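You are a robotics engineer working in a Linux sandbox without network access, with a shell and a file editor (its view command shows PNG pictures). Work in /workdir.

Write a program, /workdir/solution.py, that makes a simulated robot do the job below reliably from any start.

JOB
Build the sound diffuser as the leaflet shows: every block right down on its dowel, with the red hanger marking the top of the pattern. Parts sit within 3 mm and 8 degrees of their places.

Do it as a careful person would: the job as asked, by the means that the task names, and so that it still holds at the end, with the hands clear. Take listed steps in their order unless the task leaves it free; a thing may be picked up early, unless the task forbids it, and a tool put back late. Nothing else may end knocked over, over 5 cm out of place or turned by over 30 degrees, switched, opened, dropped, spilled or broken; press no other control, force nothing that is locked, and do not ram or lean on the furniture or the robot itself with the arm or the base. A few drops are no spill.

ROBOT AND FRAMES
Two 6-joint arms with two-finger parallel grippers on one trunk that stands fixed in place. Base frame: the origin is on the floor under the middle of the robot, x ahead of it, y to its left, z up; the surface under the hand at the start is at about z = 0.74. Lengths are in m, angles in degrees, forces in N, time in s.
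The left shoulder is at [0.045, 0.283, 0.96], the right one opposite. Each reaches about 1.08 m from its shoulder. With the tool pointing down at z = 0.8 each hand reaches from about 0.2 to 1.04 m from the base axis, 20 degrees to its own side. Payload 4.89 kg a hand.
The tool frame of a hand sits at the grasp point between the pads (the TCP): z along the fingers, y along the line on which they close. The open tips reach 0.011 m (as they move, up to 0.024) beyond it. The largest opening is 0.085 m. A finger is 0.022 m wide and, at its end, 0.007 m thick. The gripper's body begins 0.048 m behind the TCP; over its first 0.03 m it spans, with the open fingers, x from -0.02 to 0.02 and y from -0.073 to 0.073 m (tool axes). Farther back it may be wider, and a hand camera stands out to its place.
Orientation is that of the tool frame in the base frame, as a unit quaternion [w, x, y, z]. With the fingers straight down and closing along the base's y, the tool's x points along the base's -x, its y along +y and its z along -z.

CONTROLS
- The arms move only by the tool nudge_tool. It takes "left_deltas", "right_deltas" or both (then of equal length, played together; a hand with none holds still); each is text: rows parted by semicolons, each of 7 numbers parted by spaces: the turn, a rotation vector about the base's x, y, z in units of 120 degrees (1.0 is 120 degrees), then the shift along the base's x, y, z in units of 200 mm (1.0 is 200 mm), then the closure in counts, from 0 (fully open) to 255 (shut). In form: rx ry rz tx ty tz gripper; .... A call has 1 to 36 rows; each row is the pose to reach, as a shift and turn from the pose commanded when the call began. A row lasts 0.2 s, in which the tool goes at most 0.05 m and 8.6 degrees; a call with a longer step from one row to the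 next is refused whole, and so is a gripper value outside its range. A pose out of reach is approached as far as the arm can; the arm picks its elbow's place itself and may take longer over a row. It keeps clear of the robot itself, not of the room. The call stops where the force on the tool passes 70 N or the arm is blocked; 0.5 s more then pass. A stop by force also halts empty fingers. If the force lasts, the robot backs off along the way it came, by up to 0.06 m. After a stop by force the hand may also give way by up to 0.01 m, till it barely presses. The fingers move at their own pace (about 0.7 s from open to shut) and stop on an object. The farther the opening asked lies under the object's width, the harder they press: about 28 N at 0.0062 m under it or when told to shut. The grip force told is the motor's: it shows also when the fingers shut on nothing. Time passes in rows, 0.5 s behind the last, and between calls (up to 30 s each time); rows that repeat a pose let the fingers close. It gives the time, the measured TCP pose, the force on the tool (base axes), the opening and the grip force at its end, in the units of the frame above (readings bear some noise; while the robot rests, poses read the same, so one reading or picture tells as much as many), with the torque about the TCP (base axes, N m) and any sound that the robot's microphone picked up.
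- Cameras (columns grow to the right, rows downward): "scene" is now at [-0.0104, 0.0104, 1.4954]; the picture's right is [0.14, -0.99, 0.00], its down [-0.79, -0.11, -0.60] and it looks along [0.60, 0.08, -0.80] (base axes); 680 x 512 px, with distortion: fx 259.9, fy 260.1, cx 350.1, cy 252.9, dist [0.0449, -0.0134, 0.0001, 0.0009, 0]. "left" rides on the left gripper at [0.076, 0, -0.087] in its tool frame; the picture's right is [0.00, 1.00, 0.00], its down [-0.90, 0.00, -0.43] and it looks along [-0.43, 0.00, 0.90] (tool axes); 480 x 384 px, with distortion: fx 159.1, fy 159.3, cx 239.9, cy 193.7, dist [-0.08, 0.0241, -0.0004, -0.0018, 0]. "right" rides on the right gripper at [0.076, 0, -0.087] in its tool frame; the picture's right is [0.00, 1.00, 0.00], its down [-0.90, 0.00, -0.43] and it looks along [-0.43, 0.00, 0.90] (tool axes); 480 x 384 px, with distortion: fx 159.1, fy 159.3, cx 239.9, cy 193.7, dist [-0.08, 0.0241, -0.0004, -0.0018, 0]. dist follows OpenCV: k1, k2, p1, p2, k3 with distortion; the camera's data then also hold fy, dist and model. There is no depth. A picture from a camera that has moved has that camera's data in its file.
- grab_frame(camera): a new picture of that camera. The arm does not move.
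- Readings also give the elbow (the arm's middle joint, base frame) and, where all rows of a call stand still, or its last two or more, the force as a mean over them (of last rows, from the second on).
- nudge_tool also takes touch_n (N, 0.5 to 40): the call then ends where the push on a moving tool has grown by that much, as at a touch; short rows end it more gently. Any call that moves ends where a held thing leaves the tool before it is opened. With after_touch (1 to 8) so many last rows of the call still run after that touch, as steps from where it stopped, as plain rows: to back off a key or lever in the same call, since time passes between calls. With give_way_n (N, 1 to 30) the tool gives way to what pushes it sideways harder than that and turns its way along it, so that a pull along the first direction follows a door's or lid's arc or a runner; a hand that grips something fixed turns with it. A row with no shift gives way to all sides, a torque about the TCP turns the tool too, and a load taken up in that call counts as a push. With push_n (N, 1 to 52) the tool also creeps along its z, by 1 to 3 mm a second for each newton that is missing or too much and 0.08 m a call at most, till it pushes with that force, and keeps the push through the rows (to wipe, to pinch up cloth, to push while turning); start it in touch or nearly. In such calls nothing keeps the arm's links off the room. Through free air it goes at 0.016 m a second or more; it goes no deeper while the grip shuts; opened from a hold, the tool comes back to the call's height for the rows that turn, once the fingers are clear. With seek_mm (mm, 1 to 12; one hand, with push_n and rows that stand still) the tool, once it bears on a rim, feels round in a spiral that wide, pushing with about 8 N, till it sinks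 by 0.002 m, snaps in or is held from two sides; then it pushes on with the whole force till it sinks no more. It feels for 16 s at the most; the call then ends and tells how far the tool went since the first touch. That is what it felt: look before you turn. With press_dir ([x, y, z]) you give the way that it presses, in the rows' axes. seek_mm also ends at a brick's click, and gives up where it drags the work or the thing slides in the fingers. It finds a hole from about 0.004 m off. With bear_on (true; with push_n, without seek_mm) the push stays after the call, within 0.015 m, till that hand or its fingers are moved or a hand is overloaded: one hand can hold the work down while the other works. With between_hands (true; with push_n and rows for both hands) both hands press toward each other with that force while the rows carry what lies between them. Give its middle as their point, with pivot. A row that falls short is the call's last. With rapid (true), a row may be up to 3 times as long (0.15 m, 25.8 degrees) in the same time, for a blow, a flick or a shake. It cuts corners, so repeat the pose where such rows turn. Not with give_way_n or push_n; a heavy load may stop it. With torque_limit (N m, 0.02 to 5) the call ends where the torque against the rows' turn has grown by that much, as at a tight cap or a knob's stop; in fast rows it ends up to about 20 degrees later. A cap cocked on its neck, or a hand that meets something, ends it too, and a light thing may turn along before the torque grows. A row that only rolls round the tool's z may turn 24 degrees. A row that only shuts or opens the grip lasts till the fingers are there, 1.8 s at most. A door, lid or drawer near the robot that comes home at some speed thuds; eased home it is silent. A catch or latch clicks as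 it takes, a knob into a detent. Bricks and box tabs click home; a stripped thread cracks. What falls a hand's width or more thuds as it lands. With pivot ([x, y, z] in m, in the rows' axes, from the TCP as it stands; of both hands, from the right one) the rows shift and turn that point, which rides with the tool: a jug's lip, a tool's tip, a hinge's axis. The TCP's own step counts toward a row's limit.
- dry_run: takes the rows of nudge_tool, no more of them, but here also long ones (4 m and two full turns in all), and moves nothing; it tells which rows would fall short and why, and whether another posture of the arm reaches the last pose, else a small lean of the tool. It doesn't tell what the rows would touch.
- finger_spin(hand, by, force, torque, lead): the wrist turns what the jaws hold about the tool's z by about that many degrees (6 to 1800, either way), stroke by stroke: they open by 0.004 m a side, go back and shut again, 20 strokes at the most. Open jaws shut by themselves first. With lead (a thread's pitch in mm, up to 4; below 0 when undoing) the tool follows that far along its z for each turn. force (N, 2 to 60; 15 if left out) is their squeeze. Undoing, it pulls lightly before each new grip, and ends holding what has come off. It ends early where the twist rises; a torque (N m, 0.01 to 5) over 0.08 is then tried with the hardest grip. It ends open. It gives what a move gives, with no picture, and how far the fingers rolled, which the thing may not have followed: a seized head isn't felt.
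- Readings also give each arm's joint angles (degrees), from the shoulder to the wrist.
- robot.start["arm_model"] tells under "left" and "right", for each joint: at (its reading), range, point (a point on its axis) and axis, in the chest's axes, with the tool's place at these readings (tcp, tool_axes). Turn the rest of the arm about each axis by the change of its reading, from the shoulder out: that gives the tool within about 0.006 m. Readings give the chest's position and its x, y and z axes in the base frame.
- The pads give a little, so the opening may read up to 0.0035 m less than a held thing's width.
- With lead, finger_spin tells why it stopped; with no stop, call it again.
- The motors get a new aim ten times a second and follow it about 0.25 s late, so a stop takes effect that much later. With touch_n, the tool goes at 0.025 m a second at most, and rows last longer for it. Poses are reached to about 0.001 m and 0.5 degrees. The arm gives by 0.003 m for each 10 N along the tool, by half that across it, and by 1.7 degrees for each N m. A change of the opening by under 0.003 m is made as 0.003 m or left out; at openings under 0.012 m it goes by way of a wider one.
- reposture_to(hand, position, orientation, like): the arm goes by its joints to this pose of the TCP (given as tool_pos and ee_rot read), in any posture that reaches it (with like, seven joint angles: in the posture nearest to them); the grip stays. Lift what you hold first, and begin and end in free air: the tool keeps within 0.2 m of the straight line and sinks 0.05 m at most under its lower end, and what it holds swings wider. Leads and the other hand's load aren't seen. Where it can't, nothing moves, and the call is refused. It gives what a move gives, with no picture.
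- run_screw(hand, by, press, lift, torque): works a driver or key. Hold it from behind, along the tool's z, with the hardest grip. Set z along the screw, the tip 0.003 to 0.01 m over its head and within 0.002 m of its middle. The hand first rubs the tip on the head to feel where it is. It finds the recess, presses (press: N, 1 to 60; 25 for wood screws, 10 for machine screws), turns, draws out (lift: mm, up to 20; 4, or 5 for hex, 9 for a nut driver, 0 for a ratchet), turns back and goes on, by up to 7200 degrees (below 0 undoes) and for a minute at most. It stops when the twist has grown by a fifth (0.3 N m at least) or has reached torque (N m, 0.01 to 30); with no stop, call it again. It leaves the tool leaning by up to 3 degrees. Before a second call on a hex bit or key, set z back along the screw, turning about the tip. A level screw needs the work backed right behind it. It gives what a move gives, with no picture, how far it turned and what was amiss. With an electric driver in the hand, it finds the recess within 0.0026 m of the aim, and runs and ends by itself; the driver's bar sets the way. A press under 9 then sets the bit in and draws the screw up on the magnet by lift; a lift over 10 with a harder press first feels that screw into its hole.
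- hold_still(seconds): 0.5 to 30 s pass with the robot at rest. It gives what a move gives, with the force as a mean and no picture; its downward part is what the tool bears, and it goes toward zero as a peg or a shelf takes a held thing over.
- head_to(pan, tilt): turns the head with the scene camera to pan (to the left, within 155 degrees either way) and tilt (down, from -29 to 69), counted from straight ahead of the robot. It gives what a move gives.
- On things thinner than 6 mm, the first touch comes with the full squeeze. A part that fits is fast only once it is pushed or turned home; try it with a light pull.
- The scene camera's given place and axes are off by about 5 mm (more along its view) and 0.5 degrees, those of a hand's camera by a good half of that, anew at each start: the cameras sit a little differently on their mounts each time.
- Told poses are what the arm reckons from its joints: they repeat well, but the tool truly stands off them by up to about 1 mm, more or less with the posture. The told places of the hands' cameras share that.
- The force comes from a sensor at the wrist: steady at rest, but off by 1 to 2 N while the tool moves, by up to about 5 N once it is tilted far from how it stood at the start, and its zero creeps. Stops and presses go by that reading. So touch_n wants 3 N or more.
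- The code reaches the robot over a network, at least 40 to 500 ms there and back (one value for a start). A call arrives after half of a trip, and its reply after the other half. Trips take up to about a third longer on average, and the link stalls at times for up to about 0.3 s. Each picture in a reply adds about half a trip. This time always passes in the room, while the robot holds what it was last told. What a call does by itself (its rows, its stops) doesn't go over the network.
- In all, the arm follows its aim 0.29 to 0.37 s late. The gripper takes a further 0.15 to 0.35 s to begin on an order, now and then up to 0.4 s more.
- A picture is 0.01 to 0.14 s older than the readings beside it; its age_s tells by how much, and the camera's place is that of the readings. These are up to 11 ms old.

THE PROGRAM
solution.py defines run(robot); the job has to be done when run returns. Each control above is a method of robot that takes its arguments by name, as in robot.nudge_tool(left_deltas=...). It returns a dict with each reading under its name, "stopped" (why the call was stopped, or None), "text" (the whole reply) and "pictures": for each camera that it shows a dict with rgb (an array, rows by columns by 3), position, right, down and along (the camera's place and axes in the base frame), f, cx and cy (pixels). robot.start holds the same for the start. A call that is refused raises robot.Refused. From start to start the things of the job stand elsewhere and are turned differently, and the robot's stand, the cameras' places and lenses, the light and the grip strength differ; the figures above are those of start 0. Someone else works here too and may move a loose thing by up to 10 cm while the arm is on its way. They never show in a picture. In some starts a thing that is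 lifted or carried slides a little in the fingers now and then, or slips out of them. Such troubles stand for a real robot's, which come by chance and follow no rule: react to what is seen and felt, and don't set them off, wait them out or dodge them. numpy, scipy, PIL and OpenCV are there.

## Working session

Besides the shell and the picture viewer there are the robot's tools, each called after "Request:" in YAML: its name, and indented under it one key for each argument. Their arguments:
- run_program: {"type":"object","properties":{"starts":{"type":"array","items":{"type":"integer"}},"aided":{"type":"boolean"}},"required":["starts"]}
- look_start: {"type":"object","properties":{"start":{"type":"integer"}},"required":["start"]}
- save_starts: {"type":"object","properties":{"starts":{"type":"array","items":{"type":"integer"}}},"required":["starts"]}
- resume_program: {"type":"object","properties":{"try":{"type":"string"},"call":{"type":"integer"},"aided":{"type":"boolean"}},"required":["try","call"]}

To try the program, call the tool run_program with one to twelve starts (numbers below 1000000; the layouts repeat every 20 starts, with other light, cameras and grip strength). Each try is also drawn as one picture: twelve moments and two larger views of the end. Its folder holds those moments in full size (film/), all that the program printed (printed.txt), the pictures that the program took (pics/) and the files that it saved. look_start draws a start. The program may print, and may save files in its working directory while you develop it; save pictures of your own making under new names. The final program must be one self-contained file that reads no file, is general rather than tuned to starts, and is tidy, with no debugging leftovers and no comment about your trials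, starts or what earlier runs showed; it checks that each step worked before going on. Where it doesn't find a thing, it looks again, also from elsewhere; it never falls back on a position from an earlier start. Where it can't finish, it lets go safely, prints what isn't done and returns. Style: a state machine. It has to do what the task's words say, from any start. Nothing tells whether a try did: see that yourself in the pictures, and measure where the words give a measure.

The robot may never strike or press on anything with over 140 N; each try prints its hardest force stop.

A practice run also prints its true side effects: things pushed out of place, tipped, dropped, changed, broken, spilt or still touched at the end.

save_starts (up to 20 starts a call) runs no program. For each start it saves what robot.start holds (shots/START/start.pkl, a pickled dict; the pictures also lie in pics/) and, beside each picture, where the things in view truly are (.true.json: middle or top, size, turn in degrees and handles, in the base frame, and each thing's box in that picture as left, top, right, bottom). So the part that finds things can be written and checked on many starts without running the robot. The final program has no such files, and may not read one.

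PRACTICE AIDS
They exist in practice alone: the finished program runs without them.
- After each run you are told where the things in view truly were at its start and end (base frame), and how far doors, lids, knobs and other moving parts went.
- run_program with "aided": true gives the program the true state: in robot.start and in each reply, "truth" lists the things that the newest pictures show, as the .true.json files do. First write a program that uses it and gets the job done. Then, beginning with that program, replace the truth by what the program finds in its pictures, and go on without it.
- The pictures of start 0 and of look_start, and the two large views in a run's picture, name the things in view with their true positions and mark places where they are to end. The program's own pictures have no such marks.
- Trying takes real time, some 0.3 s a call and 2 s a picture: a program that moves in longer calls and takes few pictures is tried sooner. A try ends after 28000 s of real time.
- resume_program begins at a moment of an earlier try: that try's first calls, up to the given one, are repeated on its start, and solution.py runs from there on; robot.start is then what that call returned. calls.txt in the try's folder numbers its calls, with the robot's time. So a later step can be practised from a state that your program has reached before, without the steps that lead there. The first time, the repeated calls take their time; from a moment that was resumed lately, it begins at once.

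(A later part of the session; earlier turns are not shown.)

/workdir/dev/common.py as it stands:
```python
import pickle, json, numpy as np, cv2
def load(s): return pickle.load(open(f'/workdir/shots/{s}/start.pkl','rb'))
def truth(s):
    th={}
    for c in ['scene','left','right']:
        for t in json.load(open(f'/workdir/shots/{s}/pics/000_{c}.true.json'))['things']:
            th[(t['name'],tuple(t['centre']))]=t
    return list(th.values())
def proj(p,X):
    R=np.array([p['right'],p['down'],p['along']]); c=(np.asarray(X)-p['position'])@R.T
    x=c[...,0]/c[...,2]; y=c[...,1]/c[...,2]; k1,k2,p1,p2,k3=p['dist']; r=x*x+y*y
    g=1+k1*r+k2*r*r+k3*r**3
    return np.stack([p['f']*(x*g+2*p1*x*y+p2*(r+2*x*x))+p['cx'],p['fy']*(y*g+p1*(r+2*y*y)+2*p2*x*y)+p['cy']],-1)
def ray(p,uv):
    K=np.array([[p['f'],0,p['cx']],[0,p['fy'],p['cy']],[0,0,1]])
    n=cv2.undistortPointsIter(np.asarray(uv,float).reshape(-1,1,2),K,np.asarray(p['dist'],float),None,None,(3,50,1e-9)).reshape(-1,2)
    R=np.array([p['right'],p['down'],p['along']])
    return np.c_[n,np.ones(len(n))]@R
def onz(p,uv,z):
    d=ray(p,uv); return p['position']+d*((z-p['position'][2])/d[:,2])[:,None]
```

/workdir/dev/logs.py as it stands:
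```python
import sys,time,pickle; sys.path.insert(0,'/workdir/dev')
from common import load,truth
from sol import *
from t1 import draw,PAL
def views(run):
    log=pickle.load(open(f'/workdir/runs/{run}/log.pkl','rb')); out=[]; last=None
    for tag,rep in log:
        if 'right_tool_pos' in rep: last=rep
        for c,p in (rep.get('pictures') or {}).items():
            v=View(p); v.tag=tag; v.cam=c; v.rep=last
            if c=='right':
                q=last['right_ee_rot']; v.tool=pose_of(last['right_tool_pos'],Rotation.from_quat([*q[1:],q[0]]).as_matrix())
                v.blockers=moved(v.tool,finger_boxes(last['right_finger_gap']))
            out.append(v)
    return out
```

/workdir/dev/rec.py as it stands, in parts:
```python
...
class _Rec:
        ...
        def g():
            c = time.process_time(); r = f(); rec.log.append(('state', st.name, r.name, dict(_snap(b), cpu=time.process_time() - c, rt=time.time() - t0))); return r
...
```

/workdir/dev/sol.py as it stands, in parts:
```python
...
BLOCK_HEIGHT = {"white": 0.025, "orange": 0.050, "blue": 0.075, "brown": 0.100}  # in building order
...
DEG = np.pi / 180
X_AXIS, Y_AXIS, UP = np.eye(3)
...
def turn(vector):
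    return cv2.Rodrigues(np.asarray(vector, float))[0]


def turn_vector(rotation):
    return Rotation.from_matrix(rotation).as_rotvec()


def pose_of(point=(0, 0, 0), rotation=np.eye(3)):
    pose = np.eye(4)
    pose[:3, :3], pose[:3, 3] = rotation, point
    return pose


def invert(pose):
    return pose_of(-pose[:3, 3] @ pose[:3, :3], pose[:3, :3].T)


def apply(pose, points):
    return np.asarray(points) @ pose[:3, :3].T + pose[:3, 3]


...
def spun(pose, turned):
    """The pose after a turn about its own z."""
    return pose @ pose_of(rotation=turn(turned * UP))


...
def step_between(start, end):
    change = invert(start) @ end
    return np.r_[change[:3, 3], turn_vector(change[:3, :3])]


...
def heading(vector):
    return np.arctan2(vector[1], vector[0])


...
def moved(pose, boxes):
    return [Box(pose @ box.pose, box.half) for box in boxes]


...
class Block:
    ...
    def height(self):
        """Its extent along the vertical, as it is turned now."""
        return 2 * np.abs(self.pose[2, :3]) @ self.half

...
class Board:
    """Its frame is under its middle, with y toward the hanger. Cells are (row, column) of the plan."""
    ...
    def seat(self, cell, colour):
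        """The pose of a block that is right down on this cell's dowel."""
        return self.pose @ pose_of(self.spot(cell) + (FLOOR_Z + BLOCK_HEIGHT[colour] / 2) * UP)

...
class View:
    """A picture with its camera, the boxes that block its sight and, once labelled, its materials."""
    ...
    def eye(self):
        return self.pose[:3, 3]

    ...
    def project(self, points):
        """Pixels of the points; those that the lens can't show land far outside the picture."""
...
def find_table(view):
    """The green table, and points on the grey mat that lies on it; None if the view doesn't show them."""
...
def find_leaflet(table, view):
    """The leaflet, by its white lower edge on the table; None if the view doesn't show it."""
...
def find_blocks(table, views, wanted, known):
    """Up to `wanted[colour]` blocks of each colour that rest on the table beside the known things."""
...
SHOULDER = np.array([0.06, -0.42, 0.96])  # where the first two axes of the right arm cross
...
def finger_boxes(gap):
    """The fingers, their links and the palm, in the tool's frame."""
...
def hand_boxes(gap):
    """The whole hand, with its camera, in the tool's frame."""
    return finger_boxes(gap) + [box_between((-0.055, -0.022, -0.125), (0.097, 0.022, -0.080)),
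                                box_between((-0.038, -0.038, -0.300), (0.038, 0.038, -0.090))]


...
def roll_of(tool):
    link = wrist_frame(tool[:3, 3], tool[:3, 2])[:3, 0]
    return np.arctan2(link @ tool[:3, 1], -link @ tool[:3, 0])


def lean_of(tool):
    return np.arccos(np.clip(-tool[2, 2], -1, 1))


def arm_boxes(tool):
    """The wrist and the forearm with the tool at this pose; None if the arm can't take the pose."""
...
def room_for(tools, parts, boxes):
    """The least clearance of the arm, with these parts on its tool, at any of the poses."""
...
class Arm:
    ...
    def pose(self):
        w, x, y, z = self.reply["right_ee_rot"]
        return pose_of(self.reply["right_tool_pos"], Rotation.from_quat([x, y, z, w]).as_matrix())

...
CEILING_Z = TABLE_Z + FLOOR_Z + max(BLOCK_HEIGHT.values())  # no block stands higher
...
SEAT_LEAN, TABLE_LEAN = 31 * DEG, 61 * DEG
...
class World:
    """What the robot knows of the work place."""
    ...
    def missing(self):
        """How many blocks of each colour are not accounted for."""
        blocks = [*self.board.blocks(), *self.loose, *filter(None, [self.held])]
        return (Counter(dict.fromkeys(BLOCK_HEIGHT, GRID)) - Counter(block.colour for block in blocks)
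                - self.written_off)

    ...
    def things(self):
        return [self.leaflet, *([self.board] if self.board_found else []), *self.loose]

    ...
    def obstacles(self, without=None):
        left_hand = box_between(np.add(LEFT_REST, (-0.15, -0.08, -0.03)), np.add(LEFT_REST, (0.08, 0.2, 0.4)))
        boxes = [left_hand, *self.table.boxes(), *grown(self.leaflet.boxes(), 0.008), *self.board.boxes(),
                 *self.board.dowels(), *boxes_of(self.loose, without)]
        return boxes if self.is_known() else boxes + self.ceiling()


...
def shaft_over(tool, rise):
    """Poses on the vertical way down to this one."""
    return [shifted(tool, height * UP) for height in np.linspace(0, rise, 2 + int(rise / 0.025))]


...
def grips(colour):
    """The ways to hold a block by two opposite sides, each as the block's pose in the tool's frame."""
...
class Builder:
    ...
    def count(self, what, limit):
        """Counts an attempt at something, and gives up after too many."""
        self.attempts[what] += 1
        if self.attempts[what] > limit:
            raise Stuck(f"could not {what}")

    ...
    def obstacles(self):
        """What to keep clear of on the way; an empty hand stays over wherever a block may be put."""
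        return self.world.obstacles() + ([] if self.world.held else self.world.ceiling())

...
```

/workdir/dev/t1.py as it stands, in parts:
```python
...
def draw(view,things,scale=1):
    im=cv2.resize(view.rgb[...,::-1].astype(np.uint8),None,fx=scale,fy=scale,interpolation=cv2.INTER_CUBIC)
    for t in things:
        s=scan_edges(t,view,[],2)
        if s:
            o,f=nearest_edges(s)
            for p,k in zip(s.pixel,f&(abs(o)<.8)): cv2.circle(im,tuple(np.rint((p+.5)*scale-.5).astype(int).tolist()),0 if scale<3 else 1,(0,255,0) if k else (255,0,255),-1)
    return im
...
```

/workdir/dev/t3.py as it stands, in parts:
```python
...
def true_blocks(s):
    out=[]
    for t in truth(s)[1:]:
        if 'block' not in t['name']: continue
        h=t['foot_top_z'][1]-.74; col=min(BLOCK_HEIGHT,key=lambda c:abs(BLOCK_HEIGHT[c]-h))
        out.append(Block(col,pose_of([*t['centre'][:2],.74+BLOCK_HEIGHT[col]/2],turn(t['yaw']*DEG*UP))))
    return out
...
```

View /workdir/runs/008_start12/film.png

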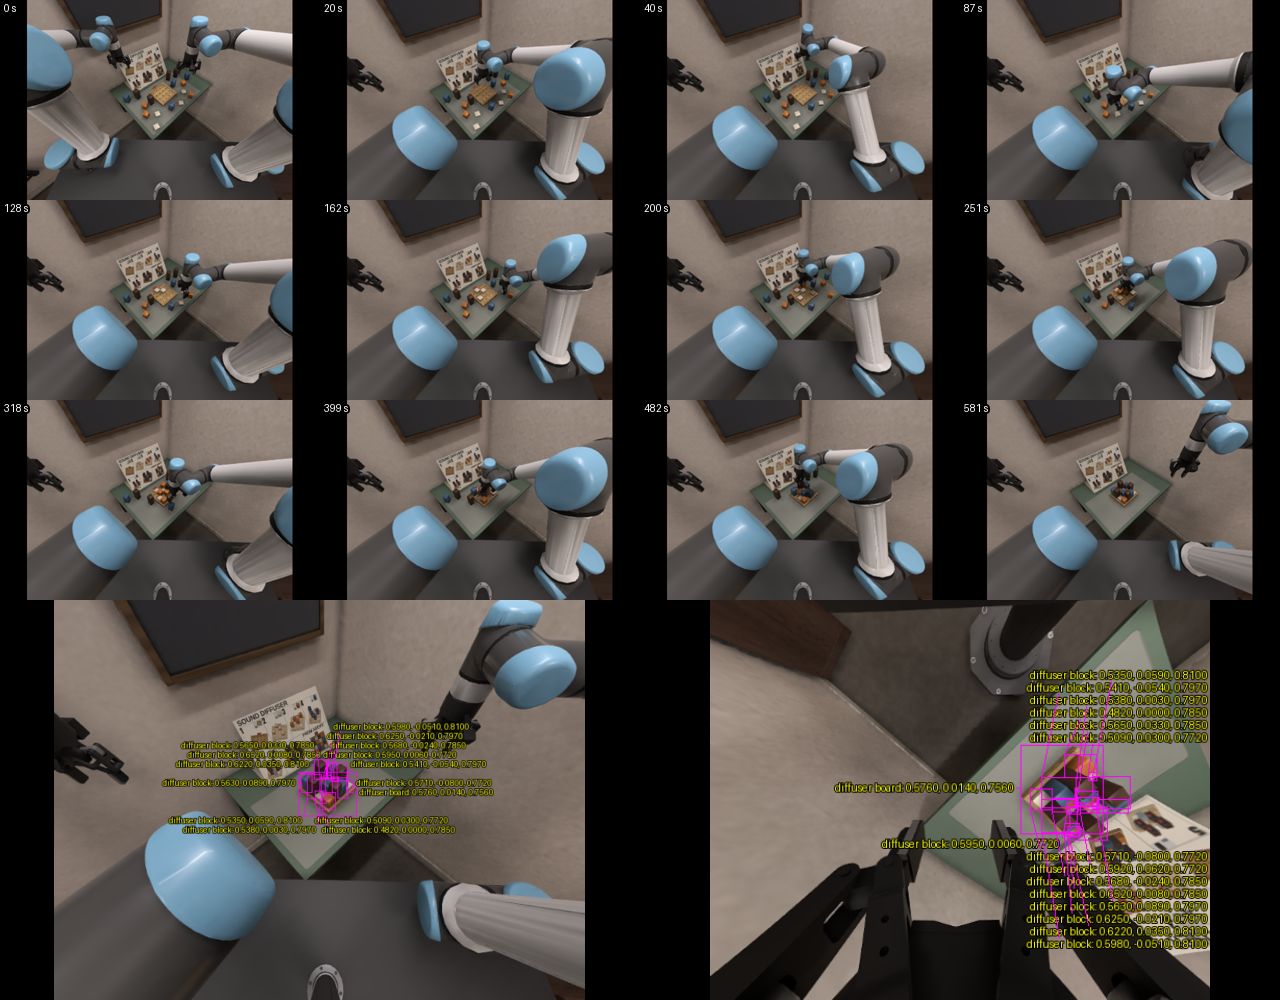

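```bash
cd /workdir; cat > dev/show.py <<'EOF'
import sys,pickle,numpy as np
log=pickle.load(open(f'/workdir/runs/{sys.argv[1]}/log.pkl','rb')); a=int(sys.argv[2]) if len(sys.argv)>2 else 0; b=int(sys.argv[3]) if len(sys.argv)>3 else 10**9
n=-1; pend=[]
for e in log:
    if e[0]=='call':
        n+=1; _,name,kw,r=e
        if name=='grab_frame': pend.append('P%d'%n)
        elif name=='nudge_tool':
            rows=(kw.get('right_deltas') or kw.get('left_deltas')).count(';')+1
            pend.append('%s%d'%('S' if 'seek_mm' in kw else 'T' if 'touch_n' in kw else 'm',rows)+(('!'+r['stopped'].split(': ')[1][:22]+'@%.4f'%r['right_tool_pos'][2]) if r['stopped'] else ''))
        else: pend.append(name)
    else:
        _,s,nx,d=e
        if a<=n<=b: print(n,'%.0fs'%d['clock'],s,'>',nx,d['held'] or '',d['cell'] or '',len(d['loose']),' '.join(pend),'cpu%.1f'%d['cpu'])
        pend=[]
EOF
python3 dev/show.py 008_start12; cat runs/008_start12/out.txt
```

```text
3 6s FIND_SCENE > CALIBRATE   0 start m14 m10 P3 cpu2.1
11 24s CALIBRATE > SURVEY   0 m11 P5 m15 P7 m15 P9 m15 P11 cpu1.4
16 36s SURVEY > READ_LEAFLET   16 m12 P13 m20 m4 P16 cpu1.6
18 39s READ_LEAFLET > CHOOSE   16 m9 P18 cpu0.4
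18 39s CHOOSE > APPROACH  (0, 1) 16  cpu0.1
20 44s APPROACH > GRASP  (0, 1) 16 m17 P20 cpu0.2
23 52s GRASP > CARRY white (0, 1) 15 T8 m1 P23 cpu0.1
25 58s CARRY > INSERT white (0, 1) 15 m26 P25 cpu0.2
27 79s INSERT > RELEASE white (0, 1) 15 T11!the force on the tool @0.8059 S2 cpu0.0
30 83s RELEASE > CHOOSE  (0, 1) 15 m1 m7 P30 cpu0.2
30 83s CHOOSE > APPROACH  (1, 2) 15  cpu0.1
32 87s APPROACH > GRASP  (1, 2) 15 m11 P32 cpu0.2
35 94s GRASP > CARRY white (1, 2) 14 T8 m1 P35 cpu0.1
37 99s CARRY > INSERT white (1, 2) 14 m18 P37 cpu0.2
39 121s INSERT > RELEASE white (1, 2) 14 T15!the force on the tool @0.8060 S2 cpu0.0
42 125s RELEASE > CHOOSE  (1, 2) 14 m1 m7 P42 cpu0.1
42 125s CHOOSE > APPROACH  (2, 0) 14  cpu0.0
44 128s APPROACH > GRASP  (2, 0) 14 m8 P44 cpu0.2
47 136s GRASP > CARRY white (2, 0) 13 T8 m1 P47 cpu0.1
49 141s CARRY > INSERT white (2, 0) 13 m18 P49 cpu0.2
51 149s INSERT > RELEASE white (2, 0) 13 T11!the force on the tool @0.8063 S2!it sank and bears agai@0.7947 cpu0.0
54 152s RELEASE > CHOOSE  (2, 0) 13 m1 m7 P54 cpu0.2
54 152s CHOOSE > APPROACH  (3, 3) 13  cpu0.0
56 155s APPROACH > GRASP  (3, 3) 13 m9 P56 cpu0.2
59 163s GRASP > CARRY white (3, 3) 12 T8 m1 P59 cpu0.1
61 167s CARRY > INSERT white (3, 3) 12 m12 P61 cpu0.2
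63 173s INSERT > RELEASE white (3, 3) 12 T11!the force on the tool @0.8064 S2!it sank and bears agai@0.7949 cpu0.0
66 177s RELEASE > CHOOSE  (3, 3) 12 m1 m7 P66 cpu0.2
66 177s CHOOSE > APPROACH  (0, 3) 12  cpu0.0
68 181s APPROACH > GRASP  (0, 3) 12 m12 P68 cpu0.2
71 189s GRASP > CARRY orange (0, 3) 11 T8 m1 P71 cpu0.1
73 195s CARRY > INSERT orange (0, 3) 11 m25 P73 cpu0.2
74 200s INSERT > RELEASE orange (0, 3) 11 T15!the force on the tool @0.8130 cpu0.0
77 203s RELEASE > CHOOSE  (0, 3) 11 m1 m7 P77 cpu0.1
77 203s CHOOSE > APPROACH  (1, 1) 11  cpu0.0
79 206s APPROACH > GRASP  (1, 1) 11 m8 P79 cpu0.2
82 213s GRASP > CARRY orange (1, 1) 10 T7 m1 P82 cpu0.1
84 218s CARRY > INSERT orange (1, 1) 10 m21 P84 cpu0.2
85 223s INSERT > RELEASE orange (1, 1) 10 T15!the force on the tool @0.8134 cpu0.0
88 227s RELEASE > CHOOSE  (1, 1) 10 m1 m7 P88 cpu0.1
88 227s CHOOSE > APPROACH  (2, 2) 10  cpu0.0
90 230s APPROACH > GRASP  (2, 2) 10 m13 P90 cpu0.1
93 238s GRASP > CARRY orange (2, 2) 9 T7 m1 P93 cpu0.1
95 242s CARRY > INSERT orange (2, 2) 9 m14 P95 cpu0.1
97 251s INSERT > RELEASE orange (2, 2) 9 T19!the force on the tool @0.8248 S2!it sank and bears agai@0.8136 cpu0.0
100 254s RELEASE > CHOOSE  (2, 2) 9 m1 m7 P100 cpu0.1
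100 254s CHOOSE > APPROACH   9  cpu0.0
103 262s APPROACH > GRASP   9 m25 m5 P103 cpu0.2
106 273s GRASP > SURVEY   8 T9 m1 m1 cpu0.0
110 281s SURVEY > CHOOSE   9 m20 P108 m9 P110 cpu0.9
110 281s CHOOSE > APPROACH  (3, 0) 9  cpu0.0
112 285s APPROACH > GRASP  (3, 0) 9 m14 P112 cpu0.1
115 293s GRASP > CARRY orange (3, 0) 8 T7 m1 P115 cpu0.1
117 297s CARRY > INSERT orange (3, 0) 8 m18 P117 cpu0.1
119 310s INSERT > RELEASE orange (3, 0) 8 T15!the force on the tool @0.8253 S2!it sank and bears agai@0.8148 cpu0.0
122 313s RELEASE > CHOOSE  (3, 0) 8 m1 m7 P122 cpu0.1
122 313s CHOOSE > APPROACH  (0, 0) 8  cpu0.0
124 318s APPROACH > GRASP  (0, 0) 8 m16 P124 cpu0.1
127 325s GRASP > CARRY blue (0, 0) 7 T6 m1 P127 cpu0.1
129 329s CARRY > INSERT blue (0, 0) 7 m18 P129 cpu0.2
130 335s INSERT > RELEASE blue (0, 0) 7 T19!the force on the tool @0.8403 cpu0.0
133 338s RELEASE > CHOOSE  (0, 0) 7 m1 m6 P133 cpu0.1
133 338s CHOOSE > APPROACH  (1, 3) 7  cpu0.0
135 341s APPROACH > GRASP  (1, 3) 7 m8 P135 cpu0.1
138 348s GRASP > CARRY blue (1, 3) 6 T6 m1 P138 cpu0.1
140 351s CARRY > INSERT blue (1, 3) 6 m11 P140 cpu0.1
141 357s INSERT > RELEASE blue (1, 3) 6 T19!the force on the tool @0.8384 cpu0.0
144 360s RELEASE > CHOOSE  (1, 3) 6 m1 m6 P144 cpu0.1
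144 360s CHOOSE > APPROACH  (2, 1) 6  cpu0.0
146 363s APPROACH > GRASP  (2, 1) 6 m9 P146 cpu0.1
149 370s GRASP > CARRY blue (2, 1) 5 T6 m1 P149 cpu0.1
151 376s CARRY > INSERT blue (2, 1) 5 m24 P151 cpu0.2
153 399s INSERT > RELEASE blue (2, 1) 5 T19!the force on the tool @0.8505 S2 cpu0.0
156 403s RELEASE > CHOOSE  (2, 1) 5 m1 m6 P156 cpu0.1
156 403s CHOOSE > APPROACH   5  cpu0.1
158 408s APPROACH > CHOOSE   4 m22 P158 cpu0.1
158 408s CHOOSE > SURVEY   4  cpu0.0
162 418s SURVEY > CHOOSE   5 m19 P160 m14 P162 cpu0.8
162 418s CHOOSE > APPROACH  (3, 2) 5  cpu0.0
164 422s APPROACH > GRASP  (3, 2) 5 m16 P164 cpu0.1
167 429s GRASP > CARRY blue (3, 2) 4 T6 m1 P167 cpu0.1
169 435s CARRY > INSERT blue (3, 2) 4 m25 P169 cpu0.2
170 442s INSERT > RELEASE blue (3, 2) 4 T23!the force on the tool @0.8382 cpu0.0
173 446s RELEASE > CHOOSE  (3, 2) 4 m1 m6 P173 cpu0.1
173 446s CHOOSE > APPROACH  (0, 2) 4  cpu0.0
175 448s APPROACH > GRASP  (0, 2) 4 m7 P175 cpu0.1
178 454s GRASP > CARRY brown (0, 2) 3 T5 m1 P178 cpu0.1
180 458s CARRY > INSERT brown (0, 2) 3 m15 P180 cpu0.2
182 482s INSERT > RELEASE brown (0, 2) 3 T23!the force on the tool @0.8742 S2 cpu0.0
185 486s RELEASE > CHOOSE  (0, 2) 3 m1 m6 P185 cpu0.1
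185 486s CHOOSE > APPROACH  (1, 0) 3  cpu0.0
187 489s APPROACH > GRASP  (1, 0) 3 m8 P187 cpu0.1
190 494s GRASP > CARRY brown (1, 0) 2 T5 m1 P190 cpu0.1
192 498s CARRY > INSERT brown (1, 0) 2 m15 P192 cpu0.2
193 505s INSERT > RELEASE brown (1, 0) 2 T23!the force on the tool @0.8639 cpu0.0
196 509s RELEASE > CHOOSE  (1, 0) 2 m1 m6 P196 cpu0.1
196 509s CHOOSE > APPROACH  (2, 3) 2  cpu0.0
198 512s APPROACH > GRASP  (2, 3) 2 m12 P198 cpu0.1
201 518s GRASP > CARRY brown (2, 3) 1 T5 m1 P201 cpu0.1
203 523s CARRY > INSERT brown (2, 3) 1 m16 P203 cpu0.2
205 548s INSERT > RELEASE brown (2, 3) 1 T23!the force on the tool @0.8750 S2 cpu0.0
208 551s RELEASE > CHOOSE  (2, 3) 1 m1 m6 P208 cpu0.1
208 551s CHOOSE > APPROACH  (3, 1) 1  cpu0.0
210 554s APPROACH > GRASP  (3, 1) 1 m8 P210 cpu0.1
213 559s GRASP > CARRY brown (3, 1) 0 T5 m1 P213 cpu0.1
215 565s CARRY > INSERT brown (3, 1) 0 m25 P215 cpu0.2
216 572s INSERT > RELEASE brown (3, 1) 0 T23!the force on the tool @0.8639 cpu0.0
219 576s RELEASE > CHOOSE  (3, 1) 0 m1 m6 P219 cpu0.1
219 576s CHOOSE > INSPECT  (3, 1) 0  cpu0.0
219 576s INSPECT > FINISH  (3, 1) 0  cpu0.0
221 580s FINISH > DONE  (3, 1) 0 m3 m11 cpu0.0
white block on dowel (0, 1): 1.3 mm from its place
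white block on dowel (1, 2): 1.4 mm from its place
white block on dowel (2, 0): 1.5 mm from its place
white block on dowel (3, 3): 0.7 mm from its place
orange block on dowel (0, 3): 1.3 mm from its place
orange block on dowel (1, 1): 1.3 mm from its place
orange block on dowel (2, 2): 0.8 mm from its place
orange block on dowel (3, 0): 1.6 mm from its place
blue block on dowel (0, 0): 0.5 mm from its place
blue block on dowel (1, 3): 0.6 mm from its place
blue block on dowel (2, 1): 1.0 mm from its place
blue block on dowel (3, 2): 0.4 mm from its place
brown block on dowel (0, 2): 0.4 mm from its place
brown block on dowel (1, 0): 0.4 mm from its place
brown block on dowel (2, 3): 0.9 mm from its place
brown block on dowel (3, 1): 0.8 mm from its place
Done: all blocks are on their dowels.
```

```bash
cd /workdir; cat > dev/rl.py <<'EOF'
from logs import *
np.set_printoptions(suppress=True,linewidth=200)
def loadlog(run):
    log=pickle.load(open(f'/workdir/runs/{run}/log.pkl','rb')); calls=[]; states=[]
    for e in log:
        if e[0]=='call': calls.append(e[1:])
        else: states.append((len(calls)-1,)+e[1:])
    return calls,states
def dec(r):
    r=dict(r); r['pictures']={c:{**p,'rgb':cv2.imdecode(p['rgb'],1)} for c,p in r['pictures'].items()}; return r
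def tpose(r):
    q=r['right_ee_rot']; return pose_of(r['right_tool_pos'],Rotation.from_quat([*q[1:],q[0]]).as_matrix())
class End(BaseException): pass
class Replay:
    class Refused(Exception): pass
    def __init__(s,calls,stop=10**9): s.calls=calls; s.n=0; s.start=dec(calls[0][2]); s.stop=stop
    def __getattr__(s,name):
        def f(**kw):
            s.n+=1
            if s.n>=min(len(s.calls),s.stop+1): raise End()
            if s.calls[s.n][0]!=name: print('diverged at',s.n,name,s.calls[s.n][0]); raise End()
            return dec(s.calls[s.n][2])
        return f
def view_at(calls,n,mount):
    r=[c[2] for c in calls[:n] if 'right_tool_pos' in c[2]][-1]; v=View(dec(calls[n][2])['pictures']['right'],mount); v.tool=tpose(r); v.gap=r['right_finger_gap']
    v.blockers=moved(v.tool,finger_boxes(v.gap)); return v
EOF
cat > dev/t7.py <<'EOF'
from rl import *
calls,states=loadlog(sys.argv[1])
st=[s for s in states if s[1]=='SURVEY'][0]
for c,p in st[3]['loose']: print(c,p[:3,3].round(3),p[2,2].round(2))
print(step_between(np.eye(4),st[3]['mount'])*[1e3,1e3,1e3,57,57,57])
for i,(n,s,nx,d) in enumerate(states):
    if s=='CARRY' and nx=='INSERT':
        b=Board(d['board'][0]); col=d['held']; g=d['grip']; g0=states[i-1][3]['grip']
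        out=[]
        for k in range(n+1,states[i+1][0]+1):
            r=calls[k][2]; t=tpose(r); bl=t@g; seat=b.seat(d['cell'],col)
            e=apply(invert(seat),apply(bl,[0,0,-BLOCK_HEIGHT[col]/2]))+[0,0,BLOCK_HEIGHT[col]/2]
            rot=min((turn_vector((invert(seat)@spun(bl,q*np.pi/2))[:3,:3]) for q in range(4)),key=np.linalg.norm)
            out.append('%s %s'%((e*1e3).round(1),(rot/DEG).round(1)))
        t=d['tool']; nb=states[i+2][3]['board'][0]
        print(col[:2],d['cell'],'camdir',(invert(b.pose)@t)[:2,0].round().astype(int),'grip',(g[:3,3]*1e3).round(1),'dg',(step_between(g0,g)*[1e3,1e3,1e3,57,57,57]).round(1)[:3],'bz%.1f'%((b.pose[2,3]-.74)*1e3),' | '.join(out),'bmove',(step_between(b.pose,nb)*[1e3,1e3,1e3,57,57,57]).round(1)[[0,1,2,5]])
EOF
cd dev; python3 t7.py 008_start12
```

```text
blue [ 0.793 -0.226  0.777] 1.0
blue [ 0.687 -0.084  0.778] 1.0
brown [0.481 0.112 0.79 ] 1.0
white [ 0.603 -0.178  0.752] 1.0
orange [ 0.559 -0.236  0.765] 1.0
white [0.265 0.054 0.752] 1.0
white [ 0.477 -0.143  0.753] 1.0
orange [0.356 0.139 0.765] 1.0
brown [ 0.779 -0.037  0.79 ] 1.0
white [0.369 0.052 0.753] 1.0
brown [0.537 0.235 0.79 ] 1.0
orange [ 0.701 -0.183  0.765] 1.0
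brown [ 0.823 -0.114  0.79 ] 1.0
orange [0.426 0.163 0.759] 0.0
blue [ 0.429 -0.06   0.778] 1.0
blue [0.479 0.356 0.759] 0.0
[ 1.49744057  0.95384829  5.79881564 -0.08217492  0.04740911 -0.00079803]
wh (0, 1) camdir [ 0 -1] grip [ 0.3  0.  22.6] dg [ 0.  -0.   0.1] bz-0.1 [ 0.3 -0.4 10.9] [ 0.2 -0.1 -0. ] | [ 0.1 -5.1  0.2] [0.7 0.1 1.5] bmove [-0.  -4.8 -0.3  0.3]
wh (1, 2) camdir [1 0] grip [ 0.7 -0.  22.8] dg [-0.3 -0.  -0.1] bz-0.1 [ 0.3  0.3 10.9] [0.4 0.2 0.2] | [-2.8 -4.  -0.1] [ 0.2 -0.1 -0.7] bmove [-2.9 -3.5  0.4 -0.2]
wh (2, 0) camdir [1 0] grip [ 0.9 -0.  22.3] dg [-0.4  0.  -0.1] bz-0.1 [-0.4  0.3 11.6] [-0.2  0.1  0.3] | [ 0.8 -0.3 -0. ] [-0.2 -0.   0.1] bmove [ 0.  -0.  -0.1 -0.1]
wh (3, 3) camdir [1 0] grip [ 1.  -0.  22.4] dg [-0.5 -0.  -0.1] bz0.1 [-0.   0.4 11.5] [-0.1 -0.1  0.1] | [ 0.2 -0.2 -0. ] [-0.  -0.   0.1] bmove [-0.3  0.   0.  -0.1]
or (0, 3) camdir [ 0 -1] grip [ 0.4  0.  28.2] dg [-0.5  0.  -0.2] bz-0.3 [0.2 0.  0.1] [-0.   0.2 -0. ] bmove [0.  0.1 0.  0. ]
or (1, 1) camdir [ 0 -1] grip [-0.   0.  28.4] dg [-0.  -0.1 -0.1] bz-0.2 [ 0.1 -0.   0.2] [-0.  -0.1  0.1] bmove [-0.1 -0.1 -0.1  0. ]
or (2, 2) camdir [-1  0] grip [-0.3  0.  28.2] dg [0.  0.1 0.1] bz-0.3 [ 0.8  0.1 11.9] [ 0.2 -0.2  0.1] | [ 0.5 -0.7  0.7] [0.1 0.1 0.1] bmove [ 0.  -0.3  0.3  0.1]
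or (3, 0) camdir [-1  0] grip [ 2.2  0.  29.1] dg [ 0.   0.3 -0.1] bz-0.2 [ 0.  -0.4 11.3] [-0.1 -0.   0.1] | [-1.6 -5.1  0.9] [ 0.6 -0.9 -0. ] bmove [-2.6 -3.5 -0.1  0.8]
bl (0, 0) camdir [ 0 -1] grip [ 0.9  0.  41.5] dg [-0.4  0.  -0.9] bz-0.1 [-0.1 -0.2  1.4] [ 0.1 -0.   0.1] bmove [-0.2 -0.1 -0.  -0.2]
bl (1, 3) camdir [ 0 -1] grip [ 0.5  0.  40.8] dg [ 0.3 -0.   0.3] bz-0.2 [-0.1  0.   0.3] [0.1 0.2 0.1] bmove [-0.1 -0.3  0.2  0.1]
bl (2, 1) camdir [ 0 -1] grip [ 3.2  0.  42.3] dg [ 0.  -0.3  0.1] bz-0.3 [ 0.5  0.6 11. ] [ 0.3 -0.2 -0.3] | [ 3.4 -1.4  0.1] [ 0.1  0.1 -0.1] bmove [ 3.4 -1.2  0.3  0.4]
bl (3, 2) camdir [ 0 -1] grip [-0.4  0.  40.7] dg [0.  0.  0.1] bz-0.1 [-0.1  0.1  0.2] [ 0.3  0.1 -0.4] bmove [-0.2 -0.3  0.  -0. ]
br (0, 2) camdir [ 0 -1] grip [-0.7  0.  53.3] dg [-0.   0.   0.1] bz-0.1 [ 0.   0.9 11. ] [ 0.2  0.  -0.3] | [0.5 1.1 0.1] [-0.   0.4 -0.3] bmove [-0.   0.2  0.1  0.1]
br (1, 0) camdir [ 0 -1] grip [-0.3  0.  53.8] dg [0.1 0.  0.1] bz-0.3 [ 0.  -0.4  0.4] [-0.3  0.1 -0.3] bmove [-0.4 -0.4  0.2  0.2]
br (2, 3) camdir [-1  0] grip [-0.1  0.  53.3] dg [ 0.   0.2 -0.1] bz-0.3 [ 0.3  0.2 12. ] [ 0.1 -0.1  0.1] | [-1.  -0.1  1. ] [-0.6 -0.5  0.5] bmove [-0.  -0.1  0.1 -0.2]
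br (3, 1) camdir [-1  0] grip [-0.1  0.  53.7] dg [-0.  0.  0.] bz-0.4 [ 0.1 -0.3  0.6] [-0.2  0.2  0.2] bmove [-0.1  0.3 -0.1  0.3]
```

```bash
cd /workdir; cat > dev/t8.py <<'EOF'
from t3 import *
np.set_printoptions(suppress=True,linewidth=200)
uv=lambda p:(np.array([p[0]-p[1],p[0]+p[1]])/2**.5).round(3)
ims=[]
for s in (6,8,9,0,13):
    v=View(load(s)['pictures']['scene']); w=World(); w.table,w.mat=find_table(v); w.leaflet=find_leaflet(w.table,v)
    th=truth(s)[0]; w.board=Board(pose_of([*(np.array(th['centre'])-turn(th['yaw']*DEG*UP)@[0,.014,0])[:2],.74],turn(th['yaw']*DEG*UP))); w.board_found=True
    w.loose=true_blocks(s); ex=find_blocks(w.table,[v],w.missing(),w.things()); w.loose=ex; w.written_off=w.missing()
    c=v.project(np.array([.9,-.05,.78])).astype(int); ims.append(cv2.resize(draw(v,ex+[w.leaflet])[c[1]-50:c[1]+50,c[0]-50:c[0]+50],None,fx=3.5,fy=3.5,interpolation=cv2.INTER_CUBIC))
    if not ex: continue
    b=ex[0]; print(s,'block',uv(b.pose[:3,3]),b.pose[2,2].round(),round(heading(b.pose[:3,0])/DEG)%90,'table',uv(w.table.pose[:3,3]),w.table.half.round(3),'leaf right end',uv(apply(w.leaflet.pose,[.21,0,0])),'dist',np.linalg.norm((b.pose[:3,3]-SHOULDER)[:2]).round(3))
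    names=['left','table','wall','wall','leaf']
    for g in grips('brown'):
        t=b.pose@invert(g)
        if lean_of(t)>TABLE_LEAN: continue
        sh=shaft_over(t,CEILING_Z + 0.05 - t[2, 3] + b.height() / 2)
        if arm_boxes(t) is None: continue
        print('  lean',round(lean_of(t)/DEG),'dir',round(heading(t[:3,2])/DEG),'roll',round(roll_of(t)/DEG),'z',t[2,3].round(3),[arm_boxes(x) is not None for x in sh].count(False),[(n,round(room_for([t],hand_boxes(.055),[x])*1e3)) for n,x in zip(names,w.obstacles(b)) if room_for([t],hand_boxes(.055),[x])<.02])
cv2.imwrite('/workdir/pics/a.png',np.hstack(ims))
EOF
cd dev; python3 t8.py | awk 'NR<90'
```

```text
6 block [0.683 0.672] 1.0 76 table [0.502 0.491] [0.312 0.392] leaf right end [0.635 0.623] dist 0.988
  lean 60 dir 76 roll -56 z 0.812 0 [('wall', -22), ('leaf', 5)]
  lean 53 dir 76 roll -59 z 0.814 0 [('wall', -12), ('leaf', 4)]
  lean 45 dir 76 roll -61 z 0.815 0 [('wall', -2), ('leaf', 3)]
  lean 38 dir 76 roll -62 z 0.816 1 [('wall', 10), ('leaf', 1)]
  lean 38 dir 76 roll -62 z 0.845 1 [('wall', 11), ('leaf', 8)]
  lean 30 dir -14 roll -148 z 0.817 1 [('leaf', -34)]
  lean 30 dir -14 roll -148 z 0.845 1 [('leaf', -22)]
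  lean 38 dir -14 roll -149 z 0.816 0 [('leaf', -32)]
  lean 38 dir -14 roll -149 z 0.845 0 [('leaf', -21)]
  lean 45 dir -14 roll -151 z 0.815 0 [('leaf', -32)]
  lean 53 dir -14 roll -154 z 0.814 0 [('leaf', -35)]
  lean 60 dir -14 roll -158 z 0.812 0 [('leaf', -38)]
  lean 38 dir 76 roll 118 z 0.816 1 [('wall', 10), ('leaf', 1)]
  lean 38 dir 76 roll 118 z 0.845 1 [('wall', 11), ('leaf', 8)]
  lean 45 dir 76 roll 119 z 0.815 0 [('wall', -2), ('leaf', 3)]
  lean 53 dir 76 roll 121 z 0.814 0 [('wall', -12), ('leaf', 4)]
  lean 60 dir 76 roll 124 z 0.812 0 [('wall', -22), ('leaf', 5)]
  lean 60 dir -14 roll 22 z 0.812 0 [('leaf', -38)]
  lean 53 dir -14 roll 26 z 0.814 0 [('leaf', -35)]
  lean 45 dir -14 roll 29 z 0.815 0 [('leaf', -32)]
  lean 38 dir -14 roll 31 z 0.816 0 [('leaf', -32)]
  lean 38 dir -14 roll 31 z 0.845 0 [('leaf', -21)]
  lean 30 dir -14 roll 32 z 0.817 1 [('leaf', -34)]
  lean 30 dir -14 roll 32 z 0.845 1 [('leaf', -22)]
8 block [0.755 0.698] 1.0 4 table [0.499 0.527] [0.308 0.378] leaf right end [0.698 0.609] dist 1.039
  lean 60 dir 4 roll 6 z 0.812 0 [('leaf', -47)]
  lean 53 dir 4 roll 8 z 0.814 0 [('leaf', -44)]
  lean 45 dir 4 roll 9 z 0.815 0 [('leaf', -47)]
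  lean 38 dir 4 roll 9 z 0.816 2 [('leaf', -49)]
  lean 38 dir 4 roll 9 z 0.845 3 [('leaf', -35)]
9 block [0.728 0.643] 0.0 50 table [0.507 0.472] [0.306 0.387] leaf right end [0.632 0.578] dist 0.978
  lean 15 dir 0 roll -165 z 0.774 3 [('table', 12), ('leaf', -5)]
  lean 22 dir 0 roll -165 z 0.774 0 [('table', 10), ('leaf', -14)]
  lean 30 dir 0 roll -166 z 0.773 0 [('table', 9), ('leaf', -20)]
  lean 37 dir 0 roll -166 z 0.772 0 [('table', 9), ('leaf', -26)]
  lean 45 dir 0 roll -167 z 0.77 0 [('table', 8), ('leaf', -30)]
  lean 60 dir 0 roll 10 z 0.767 0 [('table', -17), ('leaf', -38)]
  lean 60 dir 0 roll 10 z 0.767 0 [('table', -17), ('leaf', -32)]
  lean 52 dir 0 roll 11 z 0.769 0 [('table', 0), ('leaf', -34)]
  lean 52 dir 0 roll 12 z 0.769 0 [('table', 0), ('leaf', -29)]
  lean 45 dir 0 roll 13 z 0.77 0 [('table', 8), ('leaf', -30)]
  lean 37 dir 0 roll 14 z 0.772 0 [('table', 9), ('leaf', -26)]
  lean 30 dir 0 roll 14 z 0.773 0 [('table', 9), ('leaf', -20)]
  lean 22 dir 0 roll 15 z 0.774 0 [('table', 10), ('leaf', -14)]
  lean 15 dir 0 roll 15 z 0.774 3 [('table', 12), ('leaf', -5)]
0 block [0.64  0.637] 1.0 67 table [0.453 0.534] [0.311 0.389] leaf right end [0.589 0.65 ] dist 0.941
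  lean 60 dir 67 roll -42 z 0.812 0 [('wall', -16)]
  lean 53 dir 67 roll -46 z 0.814 0 [('wall', -7)]
  lean 45 dir 67 roll -49 z 0.815 0 [('wall', 2)]
  lean 38 dir 67 roll -50 z 0.816 0 [('wall', 11)]
  lean 38 dir 67 roll -50 z 0.845 0 [('wall', 11)]
  lean 30 dir 67 roll -51 z 0.817 0 [('wall', 20)]
  lean 30 dir 67 roll -51 z 0.846 0 []
  lean 23 dir 67 roll -51 z 0.846 0 []
  lean 15 dir 67 roll -51 z 0.845 2 []
  lean 15 dir -23 roll -137 z 0.845 3 [('leaf', 20)]
  lean 22 dir -23 roll -136 z 0.846 0 [('leaf', 20)]
  lean 30 dir -23 roll -137 z 0.817 0 [('leaf', 6)]
  lean 30 dir -23 roll -137 z 0.846 0 [('leaf', 20)]
  lean 37 dir -23 roll -138 z 0.816 0 [('leaf', 5)]
  lean 37 dir -23 roll -138 z 0.845 0 [('leaf', 19)]
  lean 45 dir -23 roll -140 z 0.815 0 [('leaf', 4)]
  lean 52 dir -23 roll -143 z 0.814 0 [('leaf', 2)]
  lean 60 dir -23 roll -147 z 0.812 0 [('leaf', -1)]
  lean 15 dir 67 roll 129 z 0.845 2 []
  lean 23 dir 67 roll 129 z 0.846 0 []
  lean 30 dir 67 roll 129 z 0.817 0 [('wall', 20)]
  lean 30 dir 67 roll 129 z 0.846 0 []
  lean 38 dir 67 roll 130 z 0.816 0 [('wall', 11)]
  lean 38 dir 67 roll 130 z 0.845 0 [('wall', 11)]
  lean 45 dir 67 roll 131 z 0.815 0 [('wall', 2)]
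  lean 53 dir 67 roll 134 z 0.814 0 [('wall', -7)]
  lean 60 dir 67 roll 138 z 0.812 0 [('wall', -16)]
  lean 60 dir -23 roll 33 z 0.812 0 [('leaf', -1)]
  lean 52 dir -23 roll 37 z 0.814 0 [('leaf', 2)]
  lean 45 dir -23 roll 40 z 0.815 0 [('leaf', 4)]
  lean 37 dir -23 roll 42 z 0.816 0 [('leaf', 5)]
  lean 37 dir -23 roll 42 z 0.845 0 [('leaf', 19)]
  lean 30 dir -23 roll 43 z 0.817 0 [('leaf', 6)]
  lean 30 dir -23 roll 43 z 0.846 0 [('leaf', 20)]
  lean 22 dir -23 roll 44 z 0.846 0 [('leaf', 20)]
  lean 15 dir -23 roll 43 z 0.845 3 [('leaf', 20)]
```

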